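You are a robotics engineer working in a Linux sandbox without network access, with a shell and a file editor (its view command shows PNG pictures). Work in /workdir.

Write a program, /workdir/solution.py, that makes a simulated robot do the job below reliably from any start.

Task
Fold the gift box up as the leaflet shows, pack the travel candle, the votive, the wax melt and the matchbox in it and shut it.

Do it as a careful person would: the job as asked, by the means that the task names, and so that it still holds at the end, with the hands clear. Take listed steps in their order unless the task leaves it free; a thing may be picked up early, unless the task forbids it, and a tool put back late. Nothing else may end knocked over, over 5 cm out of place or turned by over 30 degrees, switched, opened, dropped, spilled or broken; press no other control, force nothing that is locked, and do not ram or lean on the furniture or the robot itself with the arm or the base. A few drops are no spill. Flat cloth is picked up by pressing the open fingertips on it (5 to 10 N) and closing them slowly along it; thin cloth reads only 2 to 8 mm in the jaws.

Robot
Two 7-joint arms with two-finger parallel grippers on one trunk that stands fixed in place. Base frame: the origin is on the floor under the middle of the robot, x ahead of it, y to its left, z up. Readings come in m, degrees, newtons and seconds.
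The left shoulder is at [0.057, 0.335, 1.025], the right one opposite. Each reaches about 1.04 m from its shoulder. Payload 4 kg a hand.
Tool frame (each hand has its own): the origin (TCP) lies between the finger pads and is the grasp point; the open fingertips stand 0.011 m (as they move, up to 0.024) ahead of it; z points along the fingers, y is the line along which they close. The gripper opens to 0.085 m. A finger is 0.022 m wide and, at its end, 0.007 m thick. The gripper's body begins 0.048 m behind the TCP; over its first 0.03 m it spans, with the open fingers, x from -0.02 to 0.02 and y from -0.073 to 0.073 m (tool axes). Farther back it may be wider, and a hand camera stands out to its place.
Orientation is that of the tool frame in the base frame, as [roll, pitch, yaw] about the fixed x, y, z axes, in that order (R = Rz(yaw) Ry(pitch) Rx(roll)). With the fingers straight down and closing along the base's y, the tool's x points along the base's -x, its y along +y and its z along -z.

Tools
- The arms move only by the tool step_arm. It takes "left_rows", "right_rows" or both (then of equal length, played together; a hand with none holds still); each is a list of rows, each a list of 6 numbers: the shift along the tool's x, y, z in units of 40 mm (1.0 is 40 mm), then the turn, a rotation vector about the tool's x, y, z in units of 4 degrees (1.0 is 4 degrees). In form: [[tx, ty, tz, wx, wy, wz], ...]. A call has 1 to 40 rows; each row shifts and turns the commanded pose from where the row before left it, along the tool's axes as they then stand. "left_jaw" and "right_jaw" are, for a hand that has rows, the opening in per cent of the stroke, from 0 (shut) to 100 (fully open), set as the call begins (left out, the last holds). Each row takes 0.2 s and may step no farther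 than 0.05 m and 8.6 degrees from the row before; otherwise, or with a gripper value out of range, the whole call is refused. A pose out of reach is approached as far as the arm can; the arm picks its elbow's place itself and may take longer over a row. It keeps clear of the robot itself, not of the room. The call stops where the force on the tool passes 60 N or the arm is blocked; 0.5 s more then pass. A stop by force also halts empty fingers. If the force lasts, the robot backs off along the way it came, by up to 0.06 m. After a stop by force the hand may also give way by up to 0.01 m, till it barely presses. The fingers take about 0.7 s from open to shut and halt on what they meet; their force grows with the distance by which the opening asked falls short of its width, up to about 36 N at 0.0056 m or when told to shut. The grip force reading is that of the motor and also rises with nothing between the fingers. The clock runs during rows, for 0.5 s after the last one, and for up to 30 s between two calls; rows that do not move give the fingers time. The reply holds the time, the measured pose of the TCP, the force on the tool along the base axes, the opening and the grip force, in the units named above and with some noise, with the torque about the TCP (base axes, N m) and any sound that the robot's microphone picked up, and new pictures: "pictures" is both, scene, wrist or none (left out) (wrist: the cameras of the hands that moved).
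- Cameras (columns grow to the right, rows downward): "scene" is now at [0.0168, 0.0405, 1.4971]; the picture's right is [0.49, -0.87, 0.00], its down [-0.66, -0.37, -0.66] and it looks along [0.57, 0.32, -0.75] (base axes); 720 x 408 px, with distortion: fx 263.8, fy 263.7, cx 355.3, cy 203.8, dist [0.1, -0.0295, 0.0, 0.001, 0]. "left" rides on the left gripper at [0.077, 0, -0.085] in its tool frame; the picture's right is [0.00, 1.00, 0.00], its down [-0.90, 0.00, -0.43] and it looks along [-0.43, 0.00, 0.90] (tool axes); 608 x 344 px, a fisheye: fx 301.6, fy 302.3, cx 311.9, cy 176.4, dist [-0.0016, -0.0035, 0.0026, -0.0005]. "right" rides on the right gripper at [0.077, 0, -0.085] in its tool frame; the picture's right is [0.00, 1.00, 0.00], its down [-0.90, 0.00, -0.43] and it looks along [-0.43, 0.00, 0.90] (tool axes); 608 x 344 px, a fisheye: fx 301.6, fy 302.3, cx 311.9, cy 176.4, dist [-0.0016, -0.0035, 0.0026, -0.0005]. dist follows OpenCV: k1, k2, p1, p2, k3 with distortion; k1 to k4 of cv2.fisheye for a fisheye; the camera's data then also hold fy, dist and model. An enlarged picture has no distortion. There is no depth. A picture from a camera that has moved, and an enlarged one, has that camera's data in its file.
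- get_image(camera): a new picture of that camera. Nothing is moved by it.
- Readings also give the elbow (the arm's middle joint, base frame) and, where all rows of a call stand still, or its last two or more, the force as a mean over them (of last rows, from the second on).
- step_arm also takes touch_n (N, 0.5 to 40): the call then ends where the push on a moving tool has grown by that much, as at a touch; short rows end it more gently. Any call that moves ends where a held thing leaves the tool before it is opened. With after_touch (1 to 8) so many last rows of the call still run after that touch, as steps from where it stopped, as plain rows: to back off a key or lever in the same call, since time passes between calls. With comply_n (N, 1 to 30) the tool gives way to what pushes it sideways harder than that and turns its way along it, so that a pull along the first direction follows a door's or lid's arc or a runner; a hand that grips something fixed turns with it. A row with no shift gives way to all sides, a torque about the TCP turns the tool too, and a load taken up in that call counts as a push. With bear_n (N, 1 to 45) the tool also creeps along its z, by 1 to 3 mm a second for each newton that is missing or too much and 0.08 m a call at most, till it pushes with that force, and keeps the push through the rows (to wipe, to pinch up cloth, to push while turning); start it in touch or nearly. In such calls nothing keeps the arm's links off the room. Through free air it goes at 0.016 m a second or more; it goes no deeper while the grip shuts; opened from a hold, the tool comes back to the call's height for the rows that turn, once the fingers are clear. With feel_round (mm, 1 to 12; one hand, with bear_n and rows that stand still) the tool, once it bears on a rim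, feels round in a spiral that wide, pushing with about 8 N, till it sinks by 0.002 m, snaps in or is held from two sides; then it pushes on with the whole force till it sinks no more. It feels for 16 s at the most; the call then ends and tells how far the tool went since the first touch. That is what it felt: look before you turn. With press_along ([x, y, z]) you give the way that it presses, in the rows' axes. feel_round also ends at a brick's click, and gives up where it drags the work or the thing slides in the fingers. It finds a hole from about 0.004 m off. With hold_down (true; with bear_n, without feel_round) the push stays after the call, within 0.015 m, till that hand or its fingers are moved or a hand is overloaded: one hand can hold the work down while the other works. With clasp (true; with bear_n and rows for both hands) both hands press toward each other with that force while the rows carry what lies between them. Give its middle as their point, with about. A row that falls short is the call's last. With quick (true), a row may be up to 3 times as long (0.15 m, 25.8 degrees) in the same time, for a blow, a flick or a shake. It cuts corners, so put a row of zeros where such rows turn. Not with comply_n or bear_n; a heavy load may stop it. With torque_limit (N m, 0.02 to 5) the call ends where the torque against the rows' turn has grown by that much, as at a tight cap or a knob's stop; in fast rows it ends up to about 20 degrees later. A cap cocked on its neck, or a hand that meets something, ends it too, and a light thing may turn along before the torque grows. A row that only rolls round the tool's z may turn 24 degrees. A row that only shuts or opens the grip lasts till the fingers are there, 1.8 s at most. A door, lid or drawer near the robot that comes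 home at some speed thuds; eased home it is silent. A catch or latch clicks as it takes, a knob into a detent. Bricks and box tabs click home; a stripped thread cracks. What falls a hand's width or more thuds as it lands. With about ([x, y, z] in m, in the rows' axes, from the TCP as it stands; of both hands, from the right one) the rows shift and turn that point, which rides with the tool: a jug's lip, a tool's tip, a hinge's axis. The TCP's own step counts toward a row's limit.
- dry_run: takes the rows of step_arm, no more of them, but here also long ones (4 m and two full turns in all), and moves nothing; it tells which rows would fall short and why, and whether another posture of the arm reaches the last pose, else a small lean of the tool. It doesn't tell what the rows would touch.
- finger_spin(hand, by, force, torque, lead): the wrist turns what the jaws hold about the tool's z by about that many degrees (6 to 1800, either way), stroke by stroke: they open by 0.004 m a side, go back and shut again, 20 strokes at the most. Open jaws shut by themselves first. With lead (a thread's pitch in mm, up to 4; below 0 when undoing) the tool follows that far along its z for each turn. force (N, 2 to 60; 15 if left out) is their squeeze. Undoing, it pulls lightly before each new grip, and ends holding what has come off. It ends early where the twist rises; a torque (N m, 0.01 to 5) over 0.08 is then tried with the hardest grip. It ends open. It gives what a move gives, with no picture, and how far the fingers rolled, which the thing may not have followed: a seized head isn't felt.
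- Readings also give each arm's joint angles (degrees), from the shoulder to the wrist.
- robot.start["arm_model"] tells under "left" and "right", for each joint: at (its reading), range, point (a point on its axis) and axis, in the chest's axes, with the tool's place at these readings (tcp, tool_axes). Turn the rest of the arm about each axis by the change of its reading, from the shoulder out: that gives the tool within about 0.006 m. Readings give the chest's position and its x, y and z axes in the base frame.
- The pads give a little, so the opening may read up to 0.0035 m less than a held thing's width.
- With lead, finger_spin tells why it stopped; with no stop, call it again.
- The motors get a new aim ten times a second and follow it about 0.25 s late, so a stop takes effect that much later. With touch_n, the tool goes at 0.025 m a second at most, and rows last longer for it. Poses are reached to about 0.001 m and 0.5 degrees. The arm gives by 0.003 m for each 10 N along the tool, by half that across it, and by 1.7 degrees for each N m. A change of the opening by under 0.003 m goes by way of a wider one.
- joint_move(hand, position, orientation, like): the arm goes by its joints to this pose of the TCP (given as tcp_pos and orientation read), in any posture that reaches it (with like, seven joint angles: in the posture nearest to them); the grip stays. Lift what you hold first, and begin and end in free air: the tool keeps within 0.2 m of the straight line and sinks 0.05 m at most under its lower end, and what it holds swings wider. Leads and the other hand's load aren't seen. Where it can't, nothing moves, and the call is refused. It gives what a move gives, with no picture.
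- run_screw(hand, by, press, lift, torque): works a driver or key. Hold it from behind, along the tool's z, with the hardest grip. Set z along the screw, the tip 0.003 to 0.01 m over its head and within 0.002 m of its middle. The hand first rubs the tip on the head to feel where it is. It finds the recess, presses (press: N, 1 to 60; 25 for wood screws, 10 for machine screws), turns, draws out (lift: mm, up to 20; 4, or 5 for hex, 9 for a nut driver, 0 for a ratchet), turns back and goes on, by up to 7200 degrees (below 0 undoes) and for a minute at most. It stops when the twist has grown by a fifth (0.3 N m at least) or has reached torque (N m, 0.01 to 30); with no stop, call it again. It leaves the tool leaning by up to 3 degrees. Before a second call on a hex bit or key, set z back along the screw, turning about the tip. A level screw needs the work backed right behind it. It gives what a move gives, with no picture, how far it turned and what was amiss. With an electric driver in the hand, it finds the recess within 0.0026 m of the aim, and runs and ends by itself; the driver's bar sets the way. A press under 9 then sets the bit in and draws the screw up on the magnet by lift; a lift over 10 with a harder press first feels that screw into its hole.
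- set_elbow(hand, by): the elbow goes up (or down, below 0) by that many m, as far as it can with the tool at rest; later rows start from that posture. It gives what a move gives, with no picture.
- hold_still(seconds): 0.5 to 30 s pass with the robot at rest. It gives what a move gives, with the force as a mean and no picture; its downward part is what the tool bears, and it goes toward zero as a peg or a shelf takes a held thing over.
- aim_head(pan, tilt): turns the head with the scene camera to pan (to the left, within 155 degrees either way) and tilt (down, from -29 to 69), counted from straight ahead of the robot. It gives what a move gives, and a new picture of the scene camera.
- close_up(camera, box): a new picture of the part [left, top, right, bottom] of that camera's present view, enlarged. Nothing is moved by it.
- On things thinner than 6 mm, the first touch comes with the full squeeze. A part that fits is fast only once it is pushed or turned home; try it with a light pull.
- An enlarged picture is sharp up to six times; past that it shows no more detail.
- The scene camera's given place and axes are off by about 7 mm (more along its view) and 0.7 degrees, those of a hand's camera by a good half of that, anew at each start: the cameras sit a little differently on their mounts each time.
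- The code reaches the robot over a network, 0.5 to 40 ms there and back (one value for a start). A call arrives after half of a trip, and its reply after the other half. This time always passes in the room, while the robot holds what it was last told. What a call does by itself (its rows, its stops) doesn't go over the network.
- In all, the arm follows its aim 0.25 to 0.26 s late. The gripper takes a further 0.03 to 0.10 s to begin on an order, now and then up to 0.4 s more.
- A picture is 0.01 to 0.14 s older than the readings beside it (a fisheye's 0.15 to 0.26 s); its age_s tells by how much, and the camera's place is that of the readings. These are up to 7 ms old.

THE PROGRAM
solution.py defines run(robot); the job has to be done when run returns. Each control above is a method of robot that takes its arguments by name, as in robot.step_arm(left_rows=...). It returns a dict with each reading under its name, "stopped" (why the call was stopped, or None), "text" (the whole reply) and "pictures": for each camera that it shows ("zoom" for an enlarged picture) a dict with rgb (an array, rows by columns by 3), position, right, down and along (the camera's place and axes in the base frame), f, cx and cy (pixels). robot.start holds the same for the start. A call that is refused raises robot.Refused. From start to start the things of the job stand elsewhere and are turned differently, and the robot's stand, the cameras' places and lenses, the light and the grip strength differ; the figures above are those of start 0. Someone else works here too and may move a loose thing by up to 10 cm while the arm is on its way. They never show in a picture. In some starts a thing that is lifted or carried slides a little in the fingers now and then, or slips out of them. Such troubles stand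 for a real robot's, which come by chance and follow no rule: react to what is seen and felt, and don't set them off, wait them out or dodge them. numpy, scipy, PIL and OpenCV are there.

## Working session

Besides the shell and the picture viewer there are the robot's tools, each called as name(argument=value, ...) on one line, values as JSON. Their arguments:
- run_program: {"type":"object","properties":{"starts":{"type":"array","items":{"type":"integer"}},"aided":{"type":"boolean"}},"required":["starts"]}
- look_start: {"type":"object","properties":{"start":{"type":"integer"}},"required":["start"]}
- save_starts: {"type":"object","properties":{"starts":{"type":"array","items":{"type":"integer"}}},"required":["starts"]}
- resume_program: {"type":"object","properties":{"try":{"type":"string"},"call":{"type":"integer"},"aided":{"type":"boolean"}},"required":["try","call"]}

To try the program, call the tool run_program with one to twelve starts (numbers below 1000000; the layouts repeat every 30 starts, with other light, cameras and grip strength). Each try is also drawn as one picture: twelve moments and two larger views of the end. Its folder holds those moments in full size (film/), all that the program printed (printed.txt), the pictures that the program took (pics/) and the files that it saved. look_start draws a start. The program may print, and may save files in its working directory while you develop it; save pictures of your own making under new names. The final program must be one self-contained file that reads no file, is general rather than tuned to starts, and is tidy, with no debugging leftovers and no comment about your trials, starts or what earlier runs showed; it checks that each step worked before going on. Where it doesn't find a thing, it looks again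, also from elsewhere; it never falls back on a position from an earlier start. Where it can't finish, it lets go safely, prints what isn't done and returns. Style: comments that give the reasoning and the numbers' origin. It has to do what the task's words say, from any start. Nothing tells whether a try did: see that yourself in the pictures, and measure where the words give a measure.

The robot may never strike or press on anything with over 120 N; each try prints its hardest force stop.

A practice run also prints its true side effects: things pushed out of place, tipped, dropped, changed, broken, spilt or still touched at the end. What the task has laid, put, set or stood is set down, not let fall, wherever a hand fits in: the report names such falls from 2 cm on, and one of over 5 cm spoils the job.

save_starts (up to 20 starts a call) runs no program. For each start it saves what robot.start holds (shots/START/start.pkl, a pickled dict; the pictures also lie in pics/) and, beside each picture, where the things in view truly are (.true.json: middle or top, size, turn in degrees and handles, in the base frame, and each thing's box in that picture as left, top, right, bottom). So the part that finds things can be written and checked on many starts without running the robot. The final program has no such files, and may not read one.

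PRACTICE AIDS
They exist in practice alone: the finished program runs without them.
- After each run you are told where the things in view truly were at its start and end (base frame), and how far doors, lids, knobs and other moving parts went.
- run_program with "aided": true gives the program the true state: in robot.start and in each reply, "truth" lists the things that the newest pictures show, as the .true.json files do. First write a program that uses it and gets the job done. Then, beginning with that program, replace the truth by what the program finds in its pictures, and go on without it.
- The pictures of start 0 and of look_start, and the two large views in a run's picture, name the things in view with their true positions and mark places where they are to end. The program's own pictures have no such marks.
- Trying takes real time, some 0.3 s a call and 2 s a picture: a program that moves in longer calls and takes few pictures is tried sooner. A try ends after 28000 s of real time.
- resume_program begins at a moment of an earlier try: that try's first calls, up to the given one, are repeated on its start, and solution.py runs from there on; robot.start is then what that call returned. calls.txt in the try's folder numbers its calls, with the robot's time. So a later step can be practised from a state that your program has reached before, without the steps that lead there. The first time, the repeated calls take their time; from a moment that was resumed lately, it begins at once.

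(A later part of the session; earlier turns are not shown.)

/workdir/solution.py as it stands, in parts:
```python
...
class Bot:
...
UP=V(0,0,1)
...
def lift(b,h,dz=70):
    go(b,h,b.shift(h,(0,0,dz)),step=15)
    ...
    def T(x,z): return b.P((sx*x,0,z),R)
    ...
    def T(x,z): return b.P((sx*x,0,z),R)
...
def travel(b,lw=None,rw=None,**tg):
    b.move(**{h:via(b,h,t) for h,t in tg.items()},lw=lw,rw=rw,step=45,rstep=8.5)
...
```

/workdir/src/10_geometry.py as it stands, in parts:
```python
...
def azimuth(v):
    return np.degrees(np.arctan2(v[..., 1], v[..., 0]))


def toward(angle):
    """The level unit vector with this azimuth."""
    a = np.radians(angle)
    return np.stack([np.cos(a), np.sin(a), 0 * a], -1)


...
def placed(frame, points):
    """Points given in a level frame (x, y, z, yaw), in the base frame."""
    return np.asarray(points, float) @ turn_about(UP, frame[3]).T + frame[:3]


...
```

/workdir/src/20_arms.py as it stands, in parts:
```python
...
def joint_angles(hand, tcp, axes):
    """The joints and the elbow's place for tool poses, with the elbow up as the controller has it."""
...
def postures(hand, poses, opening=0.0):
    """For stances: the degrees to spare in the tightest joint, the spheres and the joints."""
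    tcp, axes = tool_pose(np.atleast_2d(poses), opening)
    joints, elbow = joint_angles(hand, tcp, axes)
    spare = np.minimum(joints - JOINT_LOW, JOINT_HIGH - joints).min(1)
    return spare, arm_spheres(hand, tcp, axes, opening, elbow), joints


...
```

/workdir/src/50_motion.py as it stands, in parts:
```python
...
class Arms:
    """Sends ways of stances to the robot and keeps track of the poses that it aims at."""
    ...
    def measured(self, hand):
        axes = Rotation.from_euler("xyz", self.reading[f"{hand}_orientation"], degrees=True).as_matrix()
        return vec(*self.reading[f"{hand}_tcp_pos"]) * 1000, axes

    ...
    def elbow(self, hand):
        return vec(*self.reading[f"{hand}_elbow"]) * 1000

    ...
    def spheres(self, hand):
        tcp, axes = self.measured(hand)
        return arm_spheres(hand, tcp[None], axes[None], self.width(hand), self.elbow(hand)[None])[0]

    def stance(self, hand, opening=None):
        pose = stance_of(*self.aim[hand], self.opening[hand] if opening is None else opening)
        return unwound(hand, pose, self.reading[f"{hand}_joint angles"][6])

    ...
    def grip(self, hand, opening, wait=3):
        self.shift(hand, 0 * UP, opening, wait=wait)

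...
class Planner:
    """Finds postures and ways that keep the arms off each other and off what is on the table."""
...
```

View /workdir/pics/m.png

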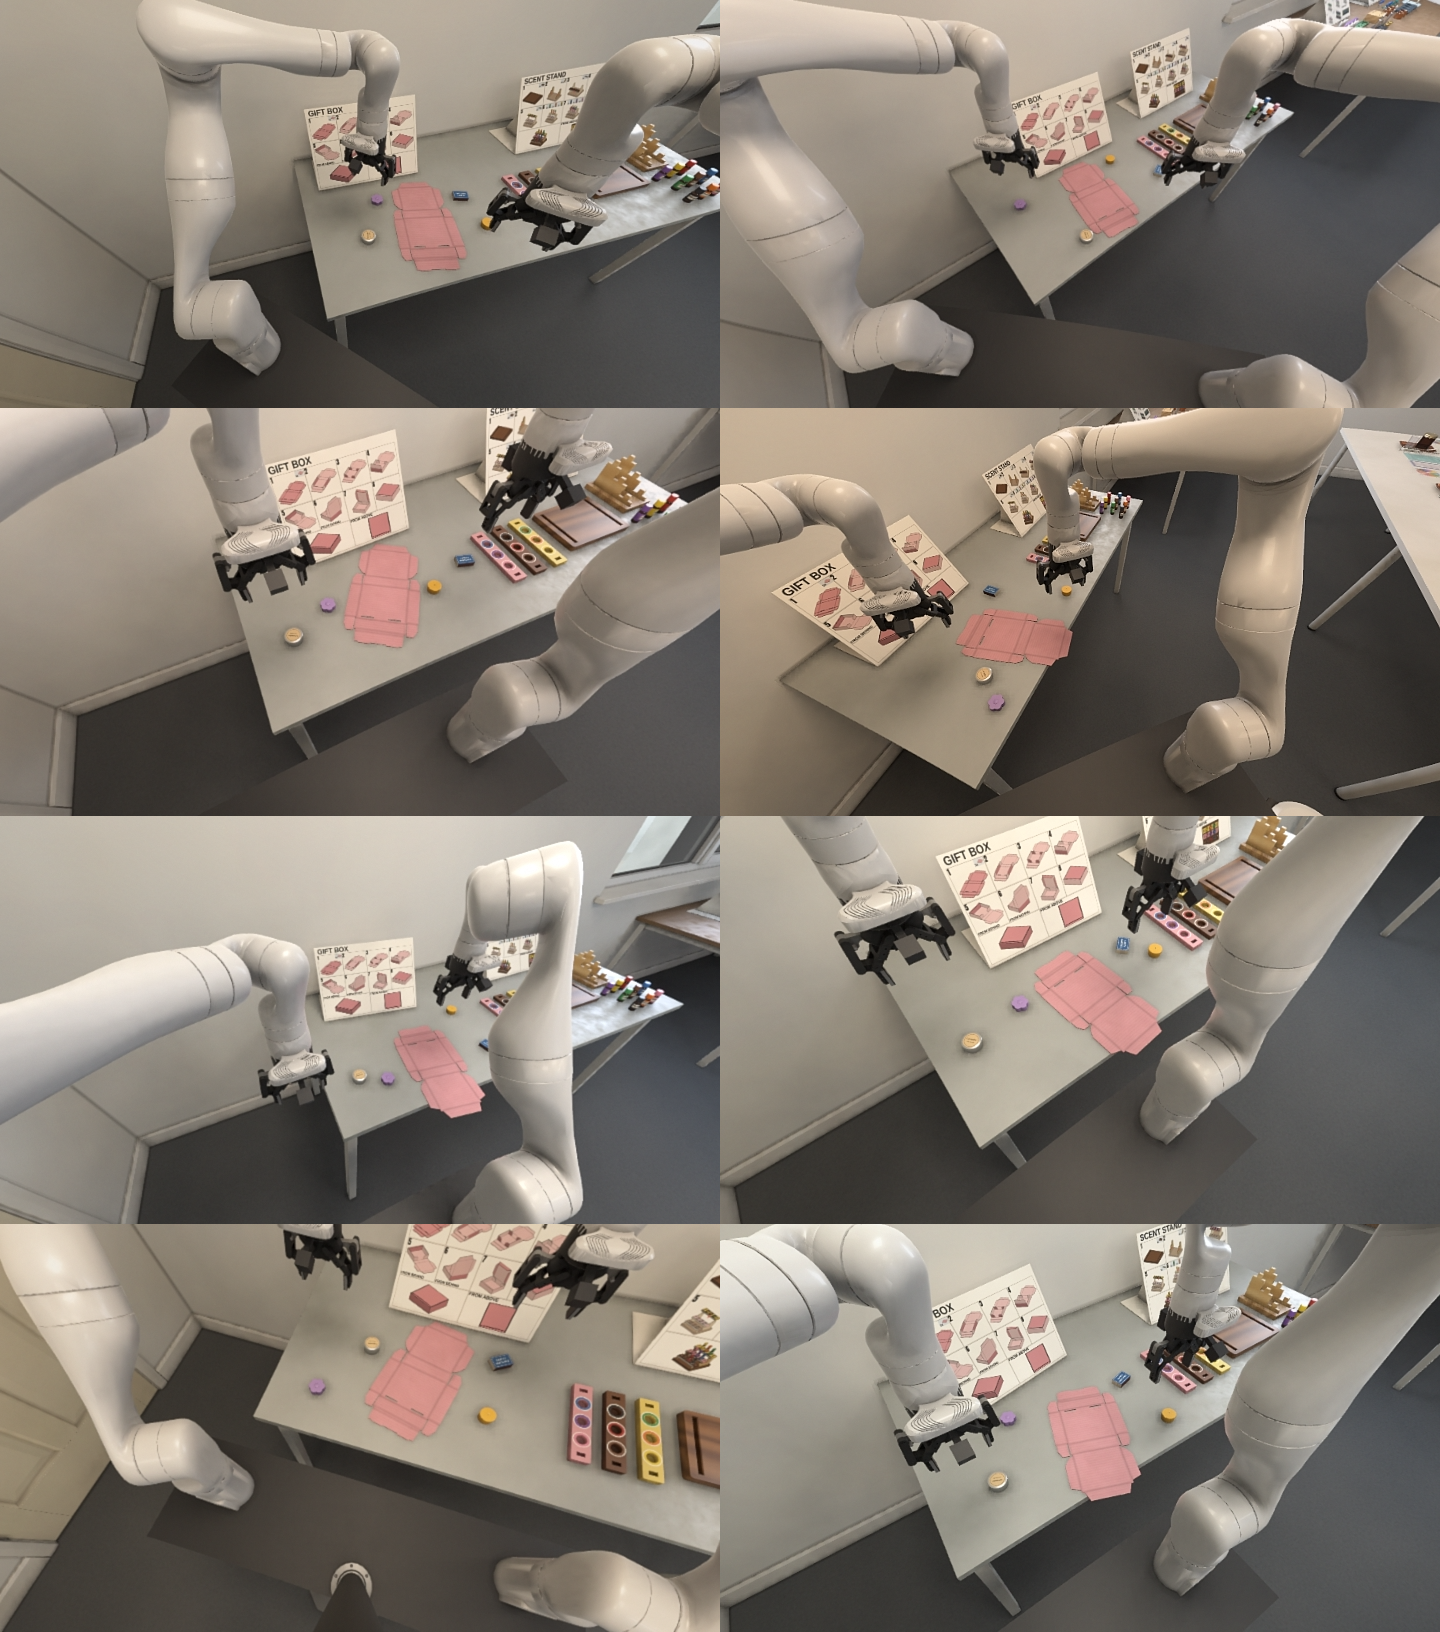

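```bash
cd /workdir; cat > collect.py <<'E'
import pickle,builtins
def print(*a):
    with open('log.txt','a') as f: builtins.print(*a,file=f)
def run(robot):
    np.set_printoptions(suppress=True,precision=1)
    arms=Arms(robot); T={}; data=[]
    def keep(tag,r):
        tr=r.get('truth') or []
        if isinstance(tr,dict): tr=tr.get('things',tr)
        T.update({t['name']:t for t in tr})
        for cam,P in r['pictures'].items():
            data.append(dict(tag=tag,cam=cam,pic=dict(P),bulk={h:arms.spheres(h) for h in HANDS},tool={h:arms.measured(h) for h in HANDS},truth=dict(T),time=r.get('time')))
    def rep(tag):
        print(tag,arms.reading['time'],[(vec(*arms.reading[h+'_joint angles']),np.round(np.linalg.norm(joint_angles(h,*[a[None] for a in arms.measured(h)])[1][0]-arms.elbow(h)))) for h in HANDS])
    keep('start',robot.start); rep('start')
    pl=Planner(arms,960,np.zeros((1,3)))
    pl.travel({'left':stance((200,480,1070),90),'right':stance((130,-590,1070),-90)}); rep('park')
    r=robot.get_image(camera='scene'); keep('scene',r); P=r['pictures']['scene']
    b=T['gift box']; fr=vec(b['centre'][0]*1000,b['centre'][1]*1000,740,b['yaw']); c=placed(fr,(0,50,0))
    d=c/1000-P['position']; z=d@P['along']; u=P['cx']+P['f']*(d@P['right'])/z; v=P['cy']+P['f']*(d@P['down'])/z; k=P['f']*0.55/z
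    keep('zoom',robot.close_up(camera='scene',box=[int(u-k),int(v-k*.6),int(u+k),int(v+k*.6)]))
    pl=Planner(arms,740,np.zeros((1,3))); rng=np.random.default_rng(1)
    for h in HANDS:
        head=azimuth(c-SHOULDER*MIRROR[h])
        for dc,z in ((90,200),(0,130),(-90,170)):
            for back in range(30,300,20):
                s=stance(c+UP*z-toward(head)*back,head+dc)
                if postures(h,s)[0][0]>3: break
            pl.travel({h:s}); rep('view'); arms.grip(h,85 if dc else 0,wait=3); keep('cal',robot.get_image(camera=h))
        for n in ('travel candle','votive','wax melt','matchbox'):
            if n in T:
                p=vec(*T[n]['centre'])*1000
                if (h=='left')==(n in('travel candle','wax melt')):
                    head=azimuth(p-SHOULDER*MIRROR[h]); s=stance(p+UP*80,head+(90 if h=='left' else -90))
                    if postures(h,s)[0][0]>0:
                        try: pl.travel({h:s},{h:85}); arms.grip(h,85,wait=1); keep(n,robot.get_image(camera=h))
                        except Failed as e: print(n,e); arms.lift(h)
        pl.travel({h:stance((250,480*MIRROR[h][1],1050),0)}); rep('back')
    pickle.dump(data,open('data.pkl','wb'))
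E
cat src/[1235]*.py collect.py > solution.py
```

```text
(no output)
```

run_program(starts=[0,9,12,20,34,57], aided=true)

```text
start 0: the program ran to its end; ended at 70 s after 33 calls; force stops 0; side effects: none; picture: runs/039_start0/film.png
truly, at the start (base frame, m): gift box middle [0.604, 0.075, 0.741], turned -58.0 degrees; travel candle middle [0.481, 0.241, 0.753], turned 29.0 degrees; gift box inside top [0.606, 0.075, 0.743], turned -58.0 degrees; votive middle [0.729, -0.093, 0.754], turned 173.0 degrees; wax melt middle [0.65, 0.29, 0.749], turned 33.0 degrees; matchbox middle [0.821, 0.021, 0.748], turned 115.0 degrees; gift box left side middle [0.557, 0.15, 0.741], turned to 0.0 degrees (shut 90.0, open 0.0); gift box left back ear middle [0.626, 0.193, 0.741], turned to 0.0 degrees (shut 90.0, open 0.0); gift box left front ear middle [0.488, 0.106, 0.741], turned to 0.0 degrees (shut 90.0, open 0.0); gift box left lid wing middle [0.698, 0.227, 0.741], turned to 0.0 degrees (shut 90.0, open 0.0); gift box back wall middle [0.674, 0.118, 0.741], turned to -0.0 degrees (shut 90.0, open 0.0); gift box inner wall middle [0.5, 0.009, 0.741], turned to 0.0 degrees (shut 90.0, open 0.0); gift box wall top middle [0.517, 0.02, 0.741], turned to 0.0 degrees (shut 90.0, open 0.0); gift box lid middle [0.738, 0.158, 0.741], turned to -0.0 degrees (shut 90.0, open 0.0); gift box front wall middle [0.535, 0.031, 0.741], turned to -0.0 degrees (shut 90.0, open 0.0); gift box right front ear middle [0.582, -0.044, 0.741], turned to 0.0 degrees (shut 90.0, open 0.0)
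truly, at the end (base frame, m): gift box middle [0.604, 0.075, 0.741], turned -58.0 degrees; travel candle middle [0.481, 0.241, 0.753], turned 29.0 degrees; gift box inside top [0.606, 0.075, 0.743], turned -58.0 degrees; votive middle [0.729, -0.093, 0.754], turned 173.0 degrees; wax melt middle [0.65, 0.29, 0.749], turned 33.0 degrees; matchbox middle [0.821, 0.021, 0.748], turned 115.0 degrees
truly, parts that move: gift box left side turns from 90 (shut) to 0 (open) degrees: 0 at the start, 0 to 0 on the way, 0 at the end; gift box left back ear turns from 90 (shut) to 0 (open) degrees: 0 at the start, 0 to 0 on the way, 0 at the end; gift box left front ear turns from 90 (shut) to 0 (open) degrees: 0 at the start, 0 to 0 on the way, 0 at the end; gift box left lid wing turns from 90 (shut) to 0 (open) degrees: 0 at the start, 0 to 0 on the way, 0 at the end; gift box back wall turns from 90 (shut) to 0 (open) degrees: -0 at the start, -0 to -0 on the way, -0 at the end; gift box inner wall turns from 90 (shut) to 0 (open) degrees: 0 at the start, 0 to 0 on the way, 0 at the end; gift box wall top turns from 90 (shut) to 0 (open) degrees: 0 at the start, 0 to 0 on the way, 0 at the end; gift box lid turns from 90 (shut) to 0 (open) degrees: -0 at the start, -0 to -0 on the way, -0 at the end

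start 9: the program ran to its end; ended at 70 s after 34 calls; force stops 0; side effects: none; picture: runs/039_start9/film.png
truly, at the start (base frame, m): gift box middle [0.622, 0.015, 0.741], turned 149.0 degrees; travel candle middle [0.474, 0.094, 0.753], turned -172.0 degrees; gift box inside top [0.621, 0.014, 0.743], turned 149.0 degrees; votive middle [0.736, -0.267, 0.754], turned -124.0 degrees; wax melt middle [0.378, 0.075, 0.749], turned 11.0 degrees; matchbox middle [0.844, 0.014, 0.748], turned -133.0 degrees; gift box right front ear middle [0.588, 0.131, 0.741], turned to 0.0 degrees (shut 90.0, open 0.0); gift box right side middle [0.546, 0.061, 0.741], turned to 0.0 degrees (shut 90.0, open 0.0); gift box lid flap middle [0.503, -0.182, 0.741], turned to -0.0 degrees (shut 90.0, open 0.0); gift box lid middle [0.54, -0.12, 0.741], turned to -0.0 degrees (shut 90.0, open 0.0); gift box left lid wing middle [0.607, -0.163, 0.741], turned to 0.0 degrees (shut 90.0, open 0.0); gift box right lid wing middle [0.471, -0.081, 0.741], turned to 0.0 degrees (shut 90.0, open 0.0); gift box front wall middle [0.664, 0.085, 0.741], turned to -0.0 degrees (shut 90.0, open 0.0); gift box wall top middle [0.675, 0.103, 0.741], turned to -0.0 degrees (shut 90.0, open 0.0); gift box inner wall middle [0.686, 0.121, 0.741], turned to 0.0 degrees (shut 90.0, open 0.0); gift box right back ear middle [0.504, -0.008, 0.741], turned to 0.0 degrees (shut 90.0, open 0.0)
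truly, at the end (base frame, m): gift box middle [0.622, 0.015, 0.741], turned 149.0 degrees; travel candle middle [0.474, 0.094, 0.753], turned -172.0 degrees; gift box inside top [0.621, 0.014, 0.743], turned 149.0 degrees; votive middle [0.736, -0.267, 0.754], turned -124.0 degrees; wax melt middle [0.378, 0.075, 0.749], turned 11.0 degrees; matchbox middle [0.844, 0.014, 0.748], turned -133.0 degrees
truly, parts that move: gift box right front ear turns from 90 (shut) to 0 (open) degrees: 0 at the start, 0 to 0 on the way, 0 at the end; gift box right side turns from 90 (shut) to 0 (open) degrees: 0 at the start, 0 to 0 on the way, 0 at the end; gift box lid flap turns from 90 (shut) to 0 (open) degrees: -0 at the start, -0 to -0 on the way, -0 at the end; gift box lid turns from 90 (shut) to 0 (open) degrees: -0 at the start, -0 to -0 on the way, -0 at the end; gift box left lid wing turns from 90 (shut) to 0 (open) degrees: 0 at the start, 0 to 0 on the way, 0 at the end; gift box right lid wing turns from 90 (shut) to 0 (open) degrees: 0 at the start, 0 to 0 on the way, 0 at the end; gift box front wall turns from 90 (shut) to 0 (open) degrees: -0 at the start, -0 to -0 on the way, -0 at the end; gift box wall top turns from 90 (shut) to 0 (open) degrees: -0 at the start, -0 to -0 on the way, -0 at the end

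start 12: the program crashed; ended at 14 s after 5 calls; force stops 0; side effects: none; picture: runs/039_start12/film.png
truly, at the start (base frame, m): gift box middle [0.518, -0.535, 0.741], turned 82.0 degrees; travel candle middle [0.515, -0.25, 0.753], turned 88.0 degrees; gift box inside top [0.516, -0.534, 0.743], turned 82.0 degrees; votive middle [0.682, -0.762, 0.754], turned 87.0 degrees; wax melt middle [0.473, -0.338, 0.749], turned 124.0 degrees; matchbox middle [0.461, -0.757, 0.748], turned -167.0 degrees; gift box left side middle [0.505, -0.623, 0.741], turned to 0.0 degrees (shut 90.0, open 0.0); gift box back wall middle [0.437, -0.523, 0.741], turned to -0.0 degrees (shut 90.0, open 0.0); gift box front wall middle [0.599, -0.546, 0.741], turned to -0.0 degrees (shut 90.0, open 0.0); gift box left back ear middle [0.425, -0.611, 0.741], turned to 0.0 degrees (shut 90.0, open 0.0); gift box right side middle [0.53, -0.446, 0.741], turned to 0.0 degrees (shut 90.0, open 0.0); gift box left front ear middle [0.586, -0.634, 0.741], turned to 0.0 degrees (shut 90.0, open 0.0); gift box wall top middle [0.619, -0.549, 0.741], turned to -0.0 degrees (shut 90.0, open 0.0); gift box inner wall middle [0.64, -0.552, 0.741], turned to 0.0 degrees (shut 90.0, open 0.0); gift box right back ear middle [0.45, -0.435, 0.741], turned to 0.0 degrees (shut 90.0, open 0.0); gift box right front ear middle [0.611, -0.458, 0.741], turned to -0.0 degrees (shut 90.0, open 0.0)
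truly, at the end (base frame, m): gift box middle [0.518, -0.535, 0.741], turned 82.0 degrees; travel candle middle [0.515, -0.25, 0.753], turned 88.0 degrees; gift box inside top [0.516, -0.534, 0.743], turned 82.0 degrees; votive middle [0.682, -0.762, 0.754], turned 87.0 degrees; wax melt middle [0.473, -0.338, 0.749], turned 124.0 degrees; matchbox middle [0.461, -0.757, 0.748], turned -167.0 degrees; gift box lid flap middle [0.29, -0.502, 0.741], turned to -0.0 degrees (shut 90.0, open 0.0); gift box left lid wing middle [0.347, -0.591, 0.741], turned to 0.0 degrees (shut 90.0, open 0.0); gift box lid middle [0.361, -0.512, 0.741], turned to -0.0 degrees (shut 90.0, open 0.0); gift box right lid wing middle [0.37, -0.433, 0.741], turned to 0.0 degrees (shut 90.0, open 0.0)
truly, parts that move: gift box left side turns from 90 (shut) to 0 (open) degrees: 0 at the start, 0 to 0 on the way, 0 at the end; gift box back wall turns from 90 (shut) to 0 (open) degrees: -0 at the start, -0 to -0 on the way, -0 at the end; gift box front wall turns from 90 (shut) to 0 (open) degrees: -0 at the start, -0 to -0 on the way, -0 at the end; gift box left back ear turns from 90 (shut) to 0 (open) degrees: 0 at the start, 0 to 0 on the way, 0 at the end; gift box right side turns from 90 (shut) to 0 (open) degrees: 0 at the start, 0 to 0 on the way, 0 at the end; gift box left front ear turns from 90 (shut) to 0 (open) degrees: 0 at the start, 0 to 0 on the way, 0 at the end; gift box wall top turns from 90 (shut) to 0 (open) degrees: -0 at the start, -0 to -0 on the way, -0 at the end; gift box inner wall turns from 90 (shut) to 0 (open) degrees: 0 at the start, 0 to 0 on the way, 0 at the end
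Traceback (most recent call last):
  File "solution.py", line 621, in run
    pl.travel({h:s}); rep('view'); arms.grip(h,85 if dc else 0,wait=3); keep('cal',robot.get_image(camera=h))
    ~~~~~~~~~^^^^^^^
  File "solution.py", line 559, in travel
    self.arms.move(ways, jaws, step=FAST_STEP + 3, wait=1)
    ~~~~~~~~~~~~~~^^^^^^^^^^^^^^^^^^^^^^^^^^^^^^^^^^^^^^^^
  File "solution.py", line 419, in move
    raise Failed(stopped or "a pose was out of reach")
<run_path>.Failed: a pose was out of reach

start 20: the program ran to its end; ended at 77 s after 41 calls; force stops 0; side effects: none; picture: runs/039_start20/film.png
truly, at the start (base frame, m): gift box middle [0.454, -0.021, 0.741], turned -104.0 degrees; travel candle middle [0.554, 0.129, 0.753], turned 101.0 degrees; gift box inside top [0.456, -0.022, 0.743], turned -104.0 degrees; votive middle [0.426, -0.219, 0.754], turned -17.0 degrees; wax melt middle [0.379, 0.236, 0.749], turned -16.0 degrees; matchbox middle [0.606, -0.232, 0.748], turned -59.0 degrees; gift box right back ear middle [0.512, -0.127, 0.741], turned to 0.0 degrees (shut 90.0, open 0.0); gift box left side middle [0.475, 0.065, 0.741], turned to 0.0 degrees (shut 90.0, open 0.0); gift box right lid wing middle [0.592, -0.137, 0.741], turned to 0.0 degrees (shut 90.0, open 0.0); gift box left front ear middle [0.395, 0.084, 0.741], turned to 0.0 degrees (shut 90.0, open 0.0); gift box right side middle [0.433, -0.108, 0.741], turned to 0.0 degrees (shut 90.0, open 0.0); gift box left back ear middle [0.554, 0.046, 0.741], turned to 0.0 degrees (shut 90.0, open 0.0); gift box back wall middle [0.534, -0.041, 0.741], turned to -0.0 degrees (shut 90.0, open 0.0); gift box lid middle [0.608, -0.058, 0.741], turned to -0.0 degrees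 (shut 90.0, open 0.0); gift box right front ear middle [0.354, -0.088, 0.741], turned to 0.0 degrees (shut 90.0, open 0.0); gift box lid flap middle [0.678, -0.075, 0.741], turned to 0.0 degrees (shut 90.0, open 0.0)
truly, at the end (base frame, m): gift box middle [0.454, -0.021, 0.741], turned -104.0 degrees; travel candle middle [0.554, 0.129, 0.753], turned 101.0 degrees; gift box inside top [0.456, -0.022, 0.743], turned -104.0 degrees; votive middle [0.426, -0.219, 0.754], turned -17.0 degrees; wax melt middle [0.379, 0.236, 0.749], turned -16.0 degrees; matchbox middle [0.606, -0.232, 0.748], turned -59.0 degrees; heart note shelf middle [0.478, -0.443, 0.748], turned 0.0 degrees; base note shelf middle [0.478, -0.519, 0.748], turned 0.0 degrees; top note shelf middle [0.478, -0.595, 0.748], turned 0.0 degrees
truly, parts that move: gift box right back ear turns from 90 (shut) to 0 (open) degrees: 0 at the start, 0 to 0 on the way, 0 at the end; gift box left side turns from 90 (shut) to 0 (open) degrees: 0 at the start, 0 to 0 on the way, 0 at the end; gift box right lid wing turns from 90 (shut) to 0 (open) degrees: 0 at the start, 0 to 0 on the way, 0 at the end; gift box left front ear turns from 90 (shut) to 0 (open) degrees: 0 at the start, 0 to 0 on the way, 0 at the end; gift box right side turns from 90 (shut) to 0 (open) degrees: 0 at the start, 0 to 0 on the way, 0 at the end; gift box left back ear turns from 90 (shut) to 0 (open) degrees: 0 at the start, 0 to 0 on the way, 0 at the end; gift box back wall turns from 90 (shut) to 0 (open) degrees: -0 at the start, -0 to -0 on the way, -0 at the end; gift box lid turns from 90 (shut) to 0 (open) degrees: -0 at the start, -0 to -0 on the way, -0 at the end

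start 34: the program ran to its end; ended at 67 s after 31 calls; force stops 0; side effects: none; picture: runs/039_start34/film.png
truly, at the start (base frame, m): gift box middle [0.598, -0.028, 0.741], turned -53.0 degrees; travel candle middle [0.436, 0.022, 0.753], turned 23.0 degrees; gift box inside top [0.599, -0.027, 0.743], turned -53.0 degrees; votive middle [0.841, -0.044, 0.754], turned -85.0 degrees; wax melt middle [0.545, 0.292, 0.749], turned 164.0 degrees; matchbox middle [0.799, -0.257, 0.748], turned -19.0 degrees; gift box inner wall middle [0.499, -0.102, 0.741], turned to 0.0 degrees (shut 90.0, open 0.0); gift box wall top middle [0.516, -0.089, 0.741], turned to 0.0 degrees (shut 90.0, open 0.0); gift box front wall middle [0.533, -0.077, 0.741], turned to -0.0 degrees (shut 90.0, open 0.0); gift box right front ear middle [0.586, -0.148, 0.741], turned to 0.0 degrees (shut 90.0, open 0.0); gift box left front ear middle [0.479, -0.006, 0.741], turned to 0.0 degrees (shut 90.0, open 0.0); gift box left side middle [0.545, 0.044, 0.741], turned to 0.0 degrees (shut 90.0, open 0.0); gift box left back ear middle [0.61, 0.092, 0.741], turned to 0.0 degrees (shut 90.0, open 0.0); gift box right side middle [0.652, -0.099, 0.741], turned to 0.0 degrees (shut 90.0, open 0.0); gift box left lid wing middle [0.679, 0.132, 0.741], turned to 0.0 degrees (shut 90.0, open 0.0); gift box back wall middle [0.664, 0.021, 0.741], turned to -0.0 degrees (shut 90.0, open 0.0)
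truly, at the end (base frame, m): gift box middle [0.598, -0.028, 0.741], turned -53.0 degrees; travel candle middle [0.436, 0.022, 0.753], turned 23.0 degrees; gift box inside top [0.599, -0.027, 0.743], turned -53.0 degrees; votive middle [0.841, -0.044, 0.754], turned -85.0 degrees; wax melt middle [0.545, 0.292, 0.749], turned 164.0 degrees; matchbox middle [0.799, -0.257, 0.748], turned -19.0 degrees
truly, parts that move: gift box inner wall turns from 90 (shut) to 0 (open) degrees: 0 at the start, 0 to 0 on the way, 0 at the end; gift box wall top turns from 90 (shut) to 0 (open) degrees: 0 at the start, 0 to 0 on the way, 0 at the end; gift box front wall turns from 90 (shut) to 0 (open) degrees: -0 at the start, -0 to -0 on the way, -0 at the end; gift box right front ear turns from 90 (shut) to 0 (open) degrees: 0 at the start, 0 to 0 on the way, 0 at the end; gift box left front ear turns from 90 (shut) to 0 (open) degrees: 0 at the start, 0 to 0 on the way, 0 at the end; gift box left side turns from 90 (shut) to 0 (open) degrees: 0 at the start, 0 to 0 on the way, 0 at the end; gift box left back ear turns from 90 (shut) to 0 (open) degrees: 0 at the start, 0 to 0 on the way, 0 at the end; gift box right side turns from 90 (shut) to 0 (open) degrees: 0 at the start, 0 to 0 on the way, 0 at the end

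start 57: the program crashed; ended at 8 s after 1 calls; force stops 0; side effects: none; picture: runs/039_start57/film.png
truly, at the start (base frame, m): gift box middle [0.46, -0.287, 0.741], turned -98.0 degrees; travel candle middle [0.495, -0.128, 0.753], turned 59.0 degrees; gift box inside top [0.462, -0.288, 0.743], turned -98.0 degrees; votive middle [0.458, -0.564, 0.754], turned -138.0 degrees; wax melt middle [0.347, -0.124, 0.749], turned 96.0 degrees; matchbox middle [0.415, -0.639, 0.748], turned 140.0 degrees; gift box left back ear middle [0.553, -0.211, 0.741], turned to 0.0 degrees (shut 90.0, open 0.0); gift box left side middle [0.473, -0.199, 0.741], turned to 0.0 degrees (shut 90.0, open 0.0); gift box left lid wing middle [0.631, -0.231, 0.741], turned to 0.0 degrees (shut 90.0, open 0.0); gift box left front ear middle [0.392, -0.188, 0.741], turned to 0.0 degrees (shut 90.0, open 0.0); gift box back wall middle [0.541, -0.299, 0.741], turned to -0.0 degrees (shut 90.0, open 0.0); gift box lid middle [0.617, -0.31, 0.741], turned to -0.0 degrees (shut 90.0, open 0.0); gift box front wall middle [0.379, -0.276, 0.741], turned to -0.0 degrees (shut 90.0, open 0.0); gift box wall top middle [0.359, -0.273, 0.741], turned to 0.0 degrees (shut 90.0, open 0.0); gift box inner wall middle [0.338, -0.27, 0.741], turned to 0.0 degrees (shut 90.0, open 0.0); gift box lid flap middle [0.688, -0.32, 0.741], turned to 0.0 degrees (shut 90.0, open 0.0)
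truly, at the end (base frame, m): gift box middle [0.46, -0.287, 0.741], turned -98.0 degrees; travel candle middle [0.495, -0.128, 0.753], turned 59.0 degrees; gift box inside top [0.462, -0.288, 0.743], turned -98.0 degrees; votive middle [0.458, -0.564, 0.754], turned -138.0 degrees; wax melt middle [0.347, -0.124, 0.749], turned 96.0 degrees; matchbox middle [0.415, -0.639, 0.748], turned 140.0 degrees
truly, parts that move: gift box left back ear turns from 90 (shut) to 0 (open) degrees: 0 at the start, 0 to 0 on the way, 0 at the end; gift box left side turns from 90 (shut) to 0 (open) degrees: 0 at the start, 0 to 0 on the way, 0 at the end; gift box left lid wing turns from 90 (shut) to 0 (open) degrees: 0 at the start, 0 to 0 on the way, 0 at the end; gift box left front ear turns from 90 (shut) to 0 (open) degrees: 0 at the start, 0 to 0 on the way, 0 at the end; gift box back wall turns from 90 (shut) to 0 (open) degrees: -0 at the start, -0 to -0 on the way, -0 at the end; gift box lid turns from 90 (shut) to 0 (open) degrees: -0 at the start, -0 to -0 on the way, -0 at the end; gift box front wall turns from 90 (shut) to 0 (open) degrees: -0 at the start, -0 to -0 on the way, -0 at the end; gift box wall top turns from 90 (shut) to 0 (open) degrees: 0 at the start, 0 to 0 on the way, 0 at the end
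Traceback (most recent call last):
  File "solution.py", line 609, in run
    pl.travel({'left':stance((200,480,1070),90),'right':stance((130,-590,1070),-90)}); rep('park')
    ~~~~~~~~~^^^^^^^^^^^^^^^^^^^^^^^^^^^^^^^^^^^^^^^^^^^^^^^^^^^^^^^^^^^^^^^^^^^^^^^^
  File "solution.py", line 559, in travel
    self.arms.move(ways, jaws, step=FAST_STEP + 3, wait=1)
    ~~~~~~~~~~~~~~^^^^^^^^^^^^^^^^^^^^^^^^^^^^^^^^^^^^^^^^
  File "solution.py", line 419, in move
    raise Failed(stopped or "a pose was out of reach")
<run_path>.Failed: a pose was out of reach
```

```bash
cd /workdir; for d in $(ls -dt runs/* | head -6); do echo $d; head -n 6 $d/log.txt; tail -n 5 $d/printed.txt; done
```

```text
runs/039_start20
start 0.0 [(array([-27.5,  38.4, -72.4,  86.7,  36.8,  81.8, 133.5]), np.float64(186.0)), (array([-12.6,  30.2, -49.7,  78.1,  22.8,  82. , 143.6]), np.float64(114.0))]
park 11.1 [(array([-84.6, -16.5, -25.4, 111.3,  -6.8,  83.8, -28.9]), np.float64(76.0)), (array([-62.5,  -6.2,  11.2, 105.5,   1.2,  80.5, -16.7]), np.float64(12.0))]
view 17.6 [(array([ 34.3,  36.3,  -8.6,  73.2,   5.6,  70.7, -93.3]), np.float64(24.0)), (array([-62.5,  -6.2,  11.2, 105.5,   1.2,  80.4, -16.7]), np.float64(12.0))]
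view 22.3 [(array([ 23.7,  43.4, -28.6,  79.1,  21.7,  62.7, -15.8]), np.float64(83.0)), (array([-62.5,  -6.2,  11.2, 105.5,   1.2,  80.4, -16.7]), np.float64(12.0))]
view 30.0 [(array([35.4, 36.9, -7.1, 75.6,  4.8, 67.7, 86.8]), np.float64(22.0)), (array([-62.5,  -6.2,  11.2, 105.5,   1.2,  80.4, -16.7]), np.float64(12.0))]
back 47.3 [(array([  5.5, -12.5,  35.2, 112.4,   7.2,  77.9,  27.2]), np.float64(59.0)), (array([-62.5,  -6.2,  11.2, 105.5,   1.2,  80.4, -16.7]), np.float64(12.0))]
runs/039_start34
start 0.0 [(array([ -0.4,  12.3, -27.1,  89.2,   5.6,  79.9, 152.8]), np.float64(38.0)), (array([ -5.1,  17.9, -41.1,  84.4,  11.8,  82. , 143.7]), np.float64(65.0))]
park 10.8 [(array([-30.9, -15.4,  11.8, 112.6,   3. ,  82.4, -48.1]), np.float64(30.0)), (array([-56.8,  -6.6,  15.9, 105.8,   1.8,  80.5, -17.7]), np.float64(19.0))]
view 15.6 [(array([ 24.4,  51. , -14.3,  46. ,  11.2,  84.1, -95.1]), np.float64(33.0)), (array([-56.8,  -6.6,  15.9, 105.8,   1.8,  80.5, -17.7]), np.float64(19.0))]
view 20.2 [(array([ 17.7,  56.2, -31.7,  53.2,  26.9,  76.7, -13.2]), np.float64(78.0)), (array([-56.8,  -6.6,  15.9, 105.8,   1.8,  80.5, -17.7]), np.float64(19.0))]
view 27.6 [(array([ 22.9,  51.6, -17.7,  48.3,  13.7,  81.6,  83.4]), np.float64(42.0)), (array([-56.8,  -6.6,  15.9, 105.8,   1.8,  80.5, -17.7]), np.float64(19.0))]
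back 42.6 [(array([  6.9, -13. ,  36.2, 113.1,   7.6,  77.4,  26.9]), np.float64(65.0)), (array([-56.8,  -6.6,  15.9, 105.8,   1.8,  80.5, -17.7]), np.float64(19.0))]
runs/039_start9
start 0.0 [(array([ -7. ,  33.8, -44.3,  82.9,  24. ,  73.1, 140.6]), np.float64(109.0)), (array([-10.3,  30.5, -45.2,  82. ,  21.8,  76.4, 144. ]), np.float64(107.0))]
park 10.7 [(array([-47.3, -15. ,  -0.1, 112.2,   0.1,  82.7, -42.9]), np.float64(4.0)), (array([-58.8,  -6.3,  14.7, 105.7,   1.3,  80.4, -16.5]), np.float64(17.0))]
view 15.6 [(array([ 23.5,  48.7, -25.6,  53.1,  19.2,  81.4, -99.9]), np.float64(59.0)), (array([-58.8,  -6.2,  14.8, 105.6,   1.3,  80.5, -16.5]), np.float64(17.0))]
view 22.3 [(array([31.5, 49.8, -4.9, 59.8,  3.7, 70.7, -1.5]), np.float64(17.0)), (array([-58.8,  -6.2,  14.8, 105.6,   1.3,  80.5, -16.5]), np.float64(17.0))]
view 27.8 [(array([ 23.5,  49.4, -25. ,  54.8,  19.1,  79.1,  79.8]), np.float64(60.0)), (array([-58.8,  -6.2,  14.8, 105.6,   1.3,  80.5, -16.5]), np.float64(17.0))]
back 43.2 [(array([ 10.3, -13.6,  38.5, 112.7,   8.4,  78.1,  25.4]), np.float64(72.0)), (array([-58.8,  -6.3,  14.8, 105.6,   1.3,  80.5, -16.5]), np.float64(17.0))]
runs/039_start0
start 0.0 [(array([-29.7,  40.9, -67. ,  85.1,  37.9,  79.1, 140.6]), np.float64(181.0)), (array([  9.2,  23.2, -32.4,  80.2,  12.4,  80.1, 138.4]), np.float64(65.0))]
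park 10.0 [(array([-87.6, -16.7, -27.2, 110.9,  -7.5,  83.9, -27.5]), np.float64(82.0)), (array([-47.4,  -7.1,  24.5, 105.7,   2.9,  80.6, -18.6]), np.float64(27.0))]
view 16.6 [(array([ 17.8,  44.3,  -7.2,  58.4,   5. ,  77.4, -92.7]), np.float64(20.0)), (array([-47.3,  -7. ,  24.5, 105.6,   2.9,  80.8, -18.6]), np.float64(27.0))]
view 21.3 [(array([  9.6,  50.1, -25.5,  64. ,  20.5,  70.3, -12.2]), np.float64(71.0)), (array([-47.3,  -7. ,  24.5, 105.6,   2.8,  80.8, -18.6]), np.float64(27.0))]
view 28.7 [(array([ 15.7,  45.2, -12. ,  60.3,   8.7,  75.1,  85.6]), np.float64(32.0)), (array([-47.4,  -7. ,  24.5, 105.5,   2.8,  80.8, -18.6]), np.float64(27.0))]
back 45.7 [(array([-15. , -10.2,  19.4, 112.3,   3.3,  77.2,  33.3]), np.float64(30.0)), (array([-47.3,  -7. ,  24.5, 105.5,   2.8,  80.8, -18.6]), np.float64(27.0))]
runs/039_start12
start 0.0 [(array([ 52.5,  26.7,   3.6,  80. ,  -1.7,  73.4, 131.2]), np.float64(3.0)), (array([  -3.6,   31. ,   39.3,   78.1,  -19.5,   77.7, -137. ]), np.float64(84.0))]
park 11.4 [(array([-18.9, -16.5,  19.5, 112.8,   5.5,  83. , -53.2]), np.float64(55.0)), (array([-20.5, -10.2,  45.7, 106.3,   7.6,  81. , -25.4]), np.float64(59.0))]
    self.arms.move(ways, jaws, step=FAST_STEP + 3, wait=1)
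    ~~~~~~~~~~~~~~^^^^^^^^^^^^^^^^^^^^^^^^^^^^^^^^^^^^^^^^
  File "solution.py", line 419, in move
    raise Failed(stopped or "a pose was out of reach")
<run_path>.Failed: a pose was out of reach
runs/039_start57
start 0.0 [(array([ 37. ,  51.6, -16. ,  39.9,  12.4,  89.7, 132.8]), np.float64(34.0)), (array([   1.5,   13.3,   40.2,   87.2,   -8.6,   82.6, -140.9]), np.float64(49.0))]
    self.arms.move(ways, jaws, step=FAST_STEP + 3, wait=1)
    ~~~~~~~~~~~~~~^^^^^^^^^^^^^^^^^^^^^^^^^^^^^^^^^^^^^^^^
  File "solution.py", line 419, in move
    raise Failed(stopped or "a pose was out of reach")
<run_path>.Failed: a pose was out of reach
```

```bash
cd /workdir; ls runs/039_start0; python3 - <<'E'
import pickle,cv2,numpy as np
ims=[]
for s in (0,9,20,34):
    D=pickle.load(open(f'runs/039_start{s}/data.pkl','rb')); print(s,[(d['tag'],d['cam']) for d in D])
    ims+= [cv2.resize(np.array(d['pic']['rgb']),(720,408)) for d in D if d['tag'] in('scene','zoom')]
    print({k:v for k,v in D[4]['pic'].items() if k!='rgb'})
cv2.imwrite('pics/m.png',np.vstack([np.hstack(ims[i:i+2]) for i in range(0,8,2)])[...,::-1])
E
```

```text
calls.txt
data.pkl
film
film.png
log.txt
pics
printed.txt
solution.py
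0 [('start', 'scene'), ('start', 'right'), ('start', 'left'), ('scene', 'scene'), ('zoom', 'zoom'), ('cal', 'left'), ('cal', 'left'), ('cal', 'left'), ('travel candle', 'left'), ('wax melt', 'left'), ('cal', 'right'), ('cal', 'right'), ('cal', 'right')]
{'position': array([0.0168, 0.0404, 1.4971]), 'right': array([ 0.4858, -0.874 ,  0.    ]), 'down': array([-0.6593, -0.3665, -0.6566]), 'along': array([ 0.5739,  0.319 , -0.7543]), 'f': 603.8, 'cx': 213.7, 'cy': 171.0, 'age_s': 0.121}
9 [('start', 'scene'), ('start', 'right'), ('start', 'left'), ('scene', 'scene'), ('zoom', 'zoom'), ('cal', 'left'), ('cal', 'left'), ('cal', 'left'), ('travel candle', 'left'), ('wax melt', 'left'), ('cal', 'right'), ('cal', 'right'), ('cal', 'right'), ('votive', 'right')]
{'position': array([ 0.0214, -0.0302,  1.4969]), 'right': array([-0.3639, -0.9314,  0.    ]), 'down': array([-0.7045,  0.2753, -0.6541]), 'along': array([ 0.6093, -0.2381, -0.7564]), 'f': 582.3, 'cx': 484.5, 'cy': 151.5, 'age_s': 0.127}
20 [('start', 'scene'), ('start', 'right'), ('start', 'left'), ('scene', 'scene'), ('zoom', 'zoom'), ('cal', 'left'), ('cal', 'left'), ('cal', 'left'), ('travel candle', 'left'), ('wax melt', 'left'), ('cal', 'right'), ('cal', 'right'), ('cal', 'right'), ('votive', 'right'), ('matchbox', 'right')]
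{'position': array([0.0018, 0.018 , 1.4736]), 'right': array([ 0.2982, -0.9545,  0.    ]), 'down': array([-0.8824, -0.2757, -0.3813]), 'along': array([ 0.3639,  0.1137, -0.9245]), 'f': 547.0, 'cx': 245.3, 'cy': 297.1, 'age_s': 0.024}
34 [('start', 'scene'), ('start', 'right'), ('start', 'left'), ('scene', 'scene'), ('zoom', 'zoom'), ('cal', 'left'), ('cal', 'left'), ('cal', 'left'), ('travel candle', 'left'), ('wax melt', 'left'), ('cal', 'right'), ('cal', 'right'), ('cal', 'right')]
{'position': array([ 0.0233, -0.003 ,  1.4919]), 'right': array([-0.037 , -0.9993,  0.    ]), 'down': array([-0.7948,  0.0294, -0.6062]), 'along': array([ 0.6058, -0.0224, -0.7953]), 'f': 611.4, 'cx': 377.2, 'cy': 226.2, 'age_s': 0.034}
```

View /workdir/pics/m.png

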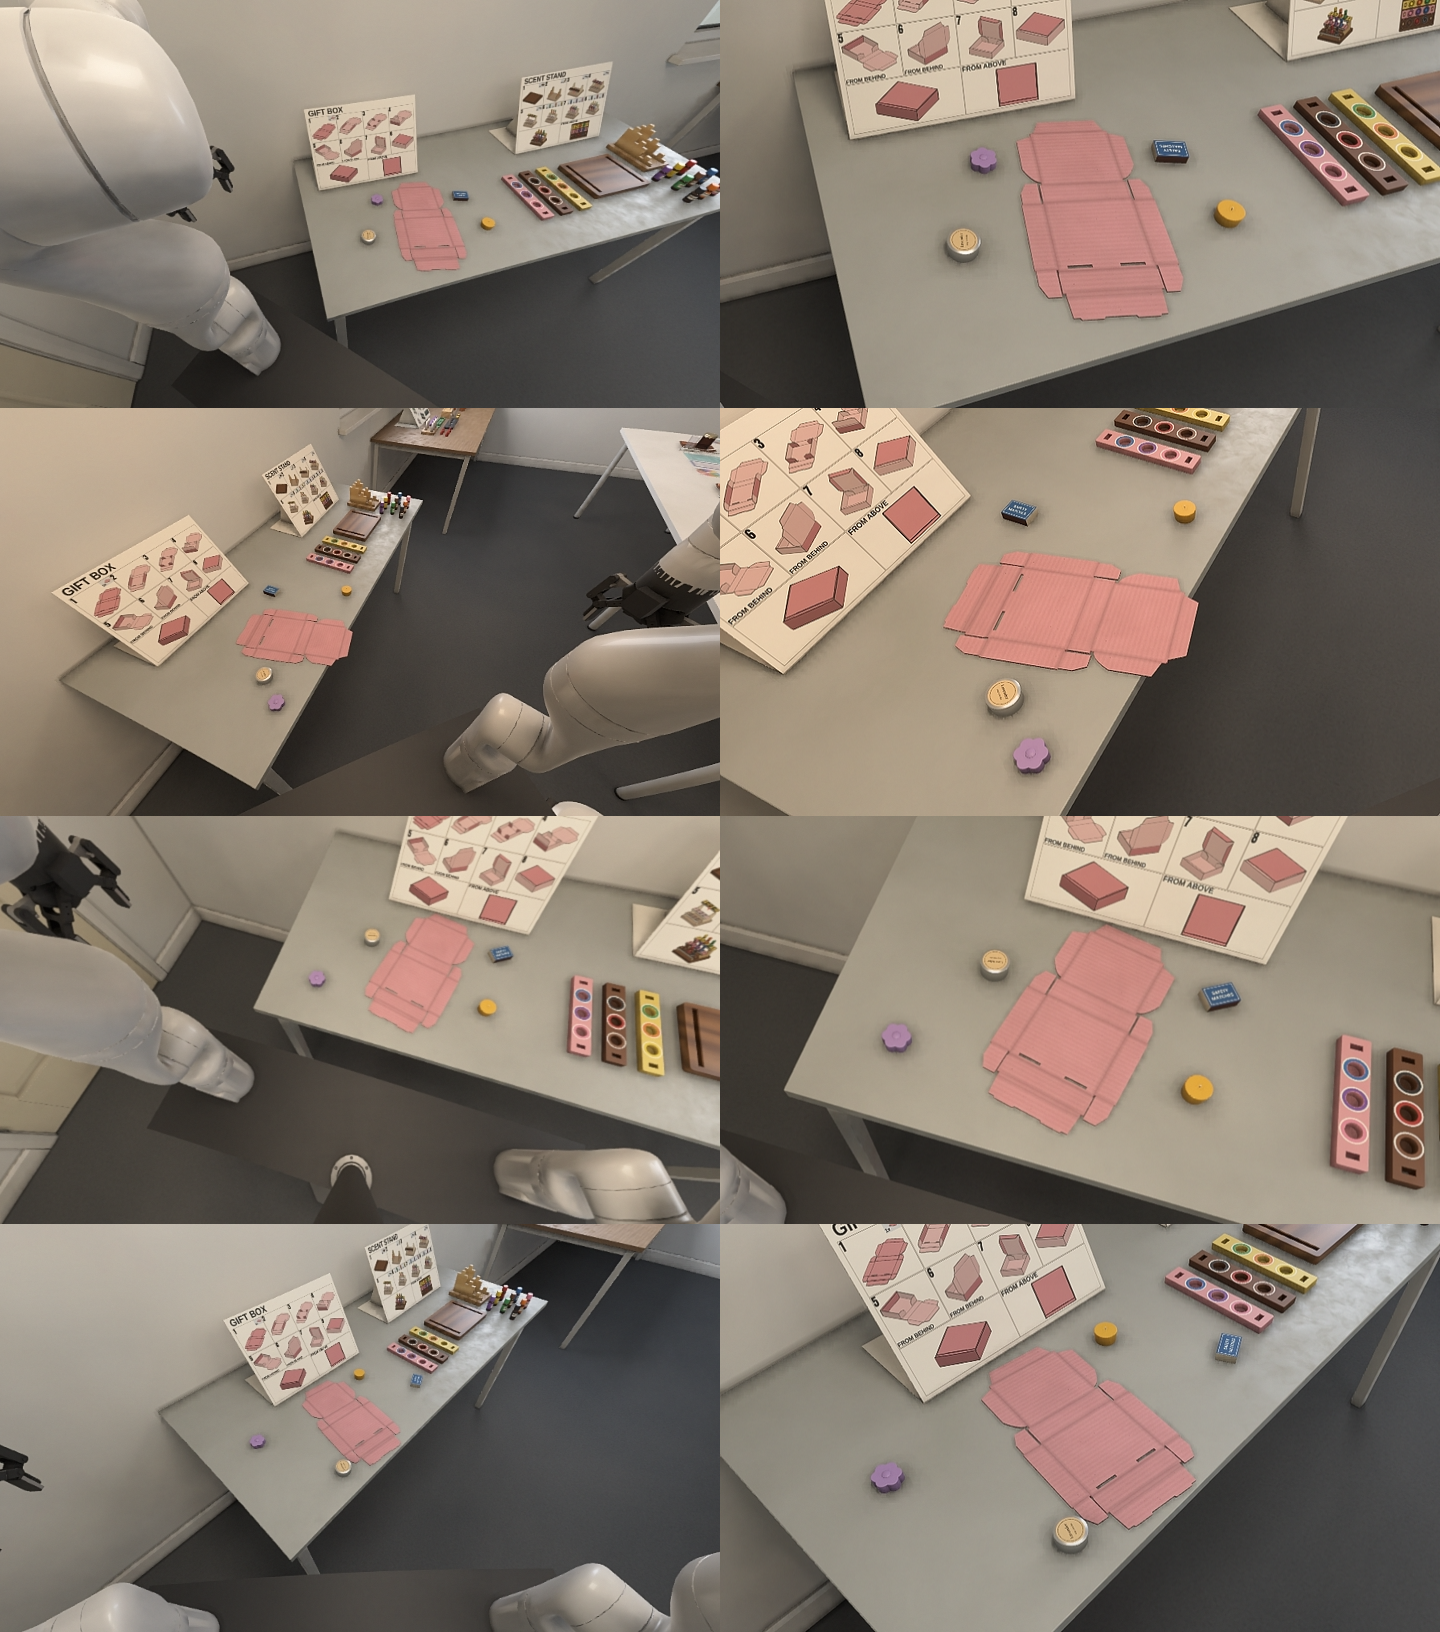

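```bash
cd /workdir; python3 - <<'E'
import pickle,cv2,numpy as np
ims=[]
for s,idx in ((20,(5,6,7,8,9,13,14)),(9,(8,9,10,13)),(34,(8,))):
    D=pickle.load(open(f'runs/039_start{s}/data.pkl','rb'))
    ims+= [cv2.resize(np.array(D[i]['pic']['rgb']),(520,294),interpolation=cv2.INTER_AREA) for i in idx]
cv2.imwrite('pics/m.png',np.vstack([np.hstack(ims[i:i+3]) for i in range(0,12,3)])[...,::-1])
E
```

```text
(no output)
```

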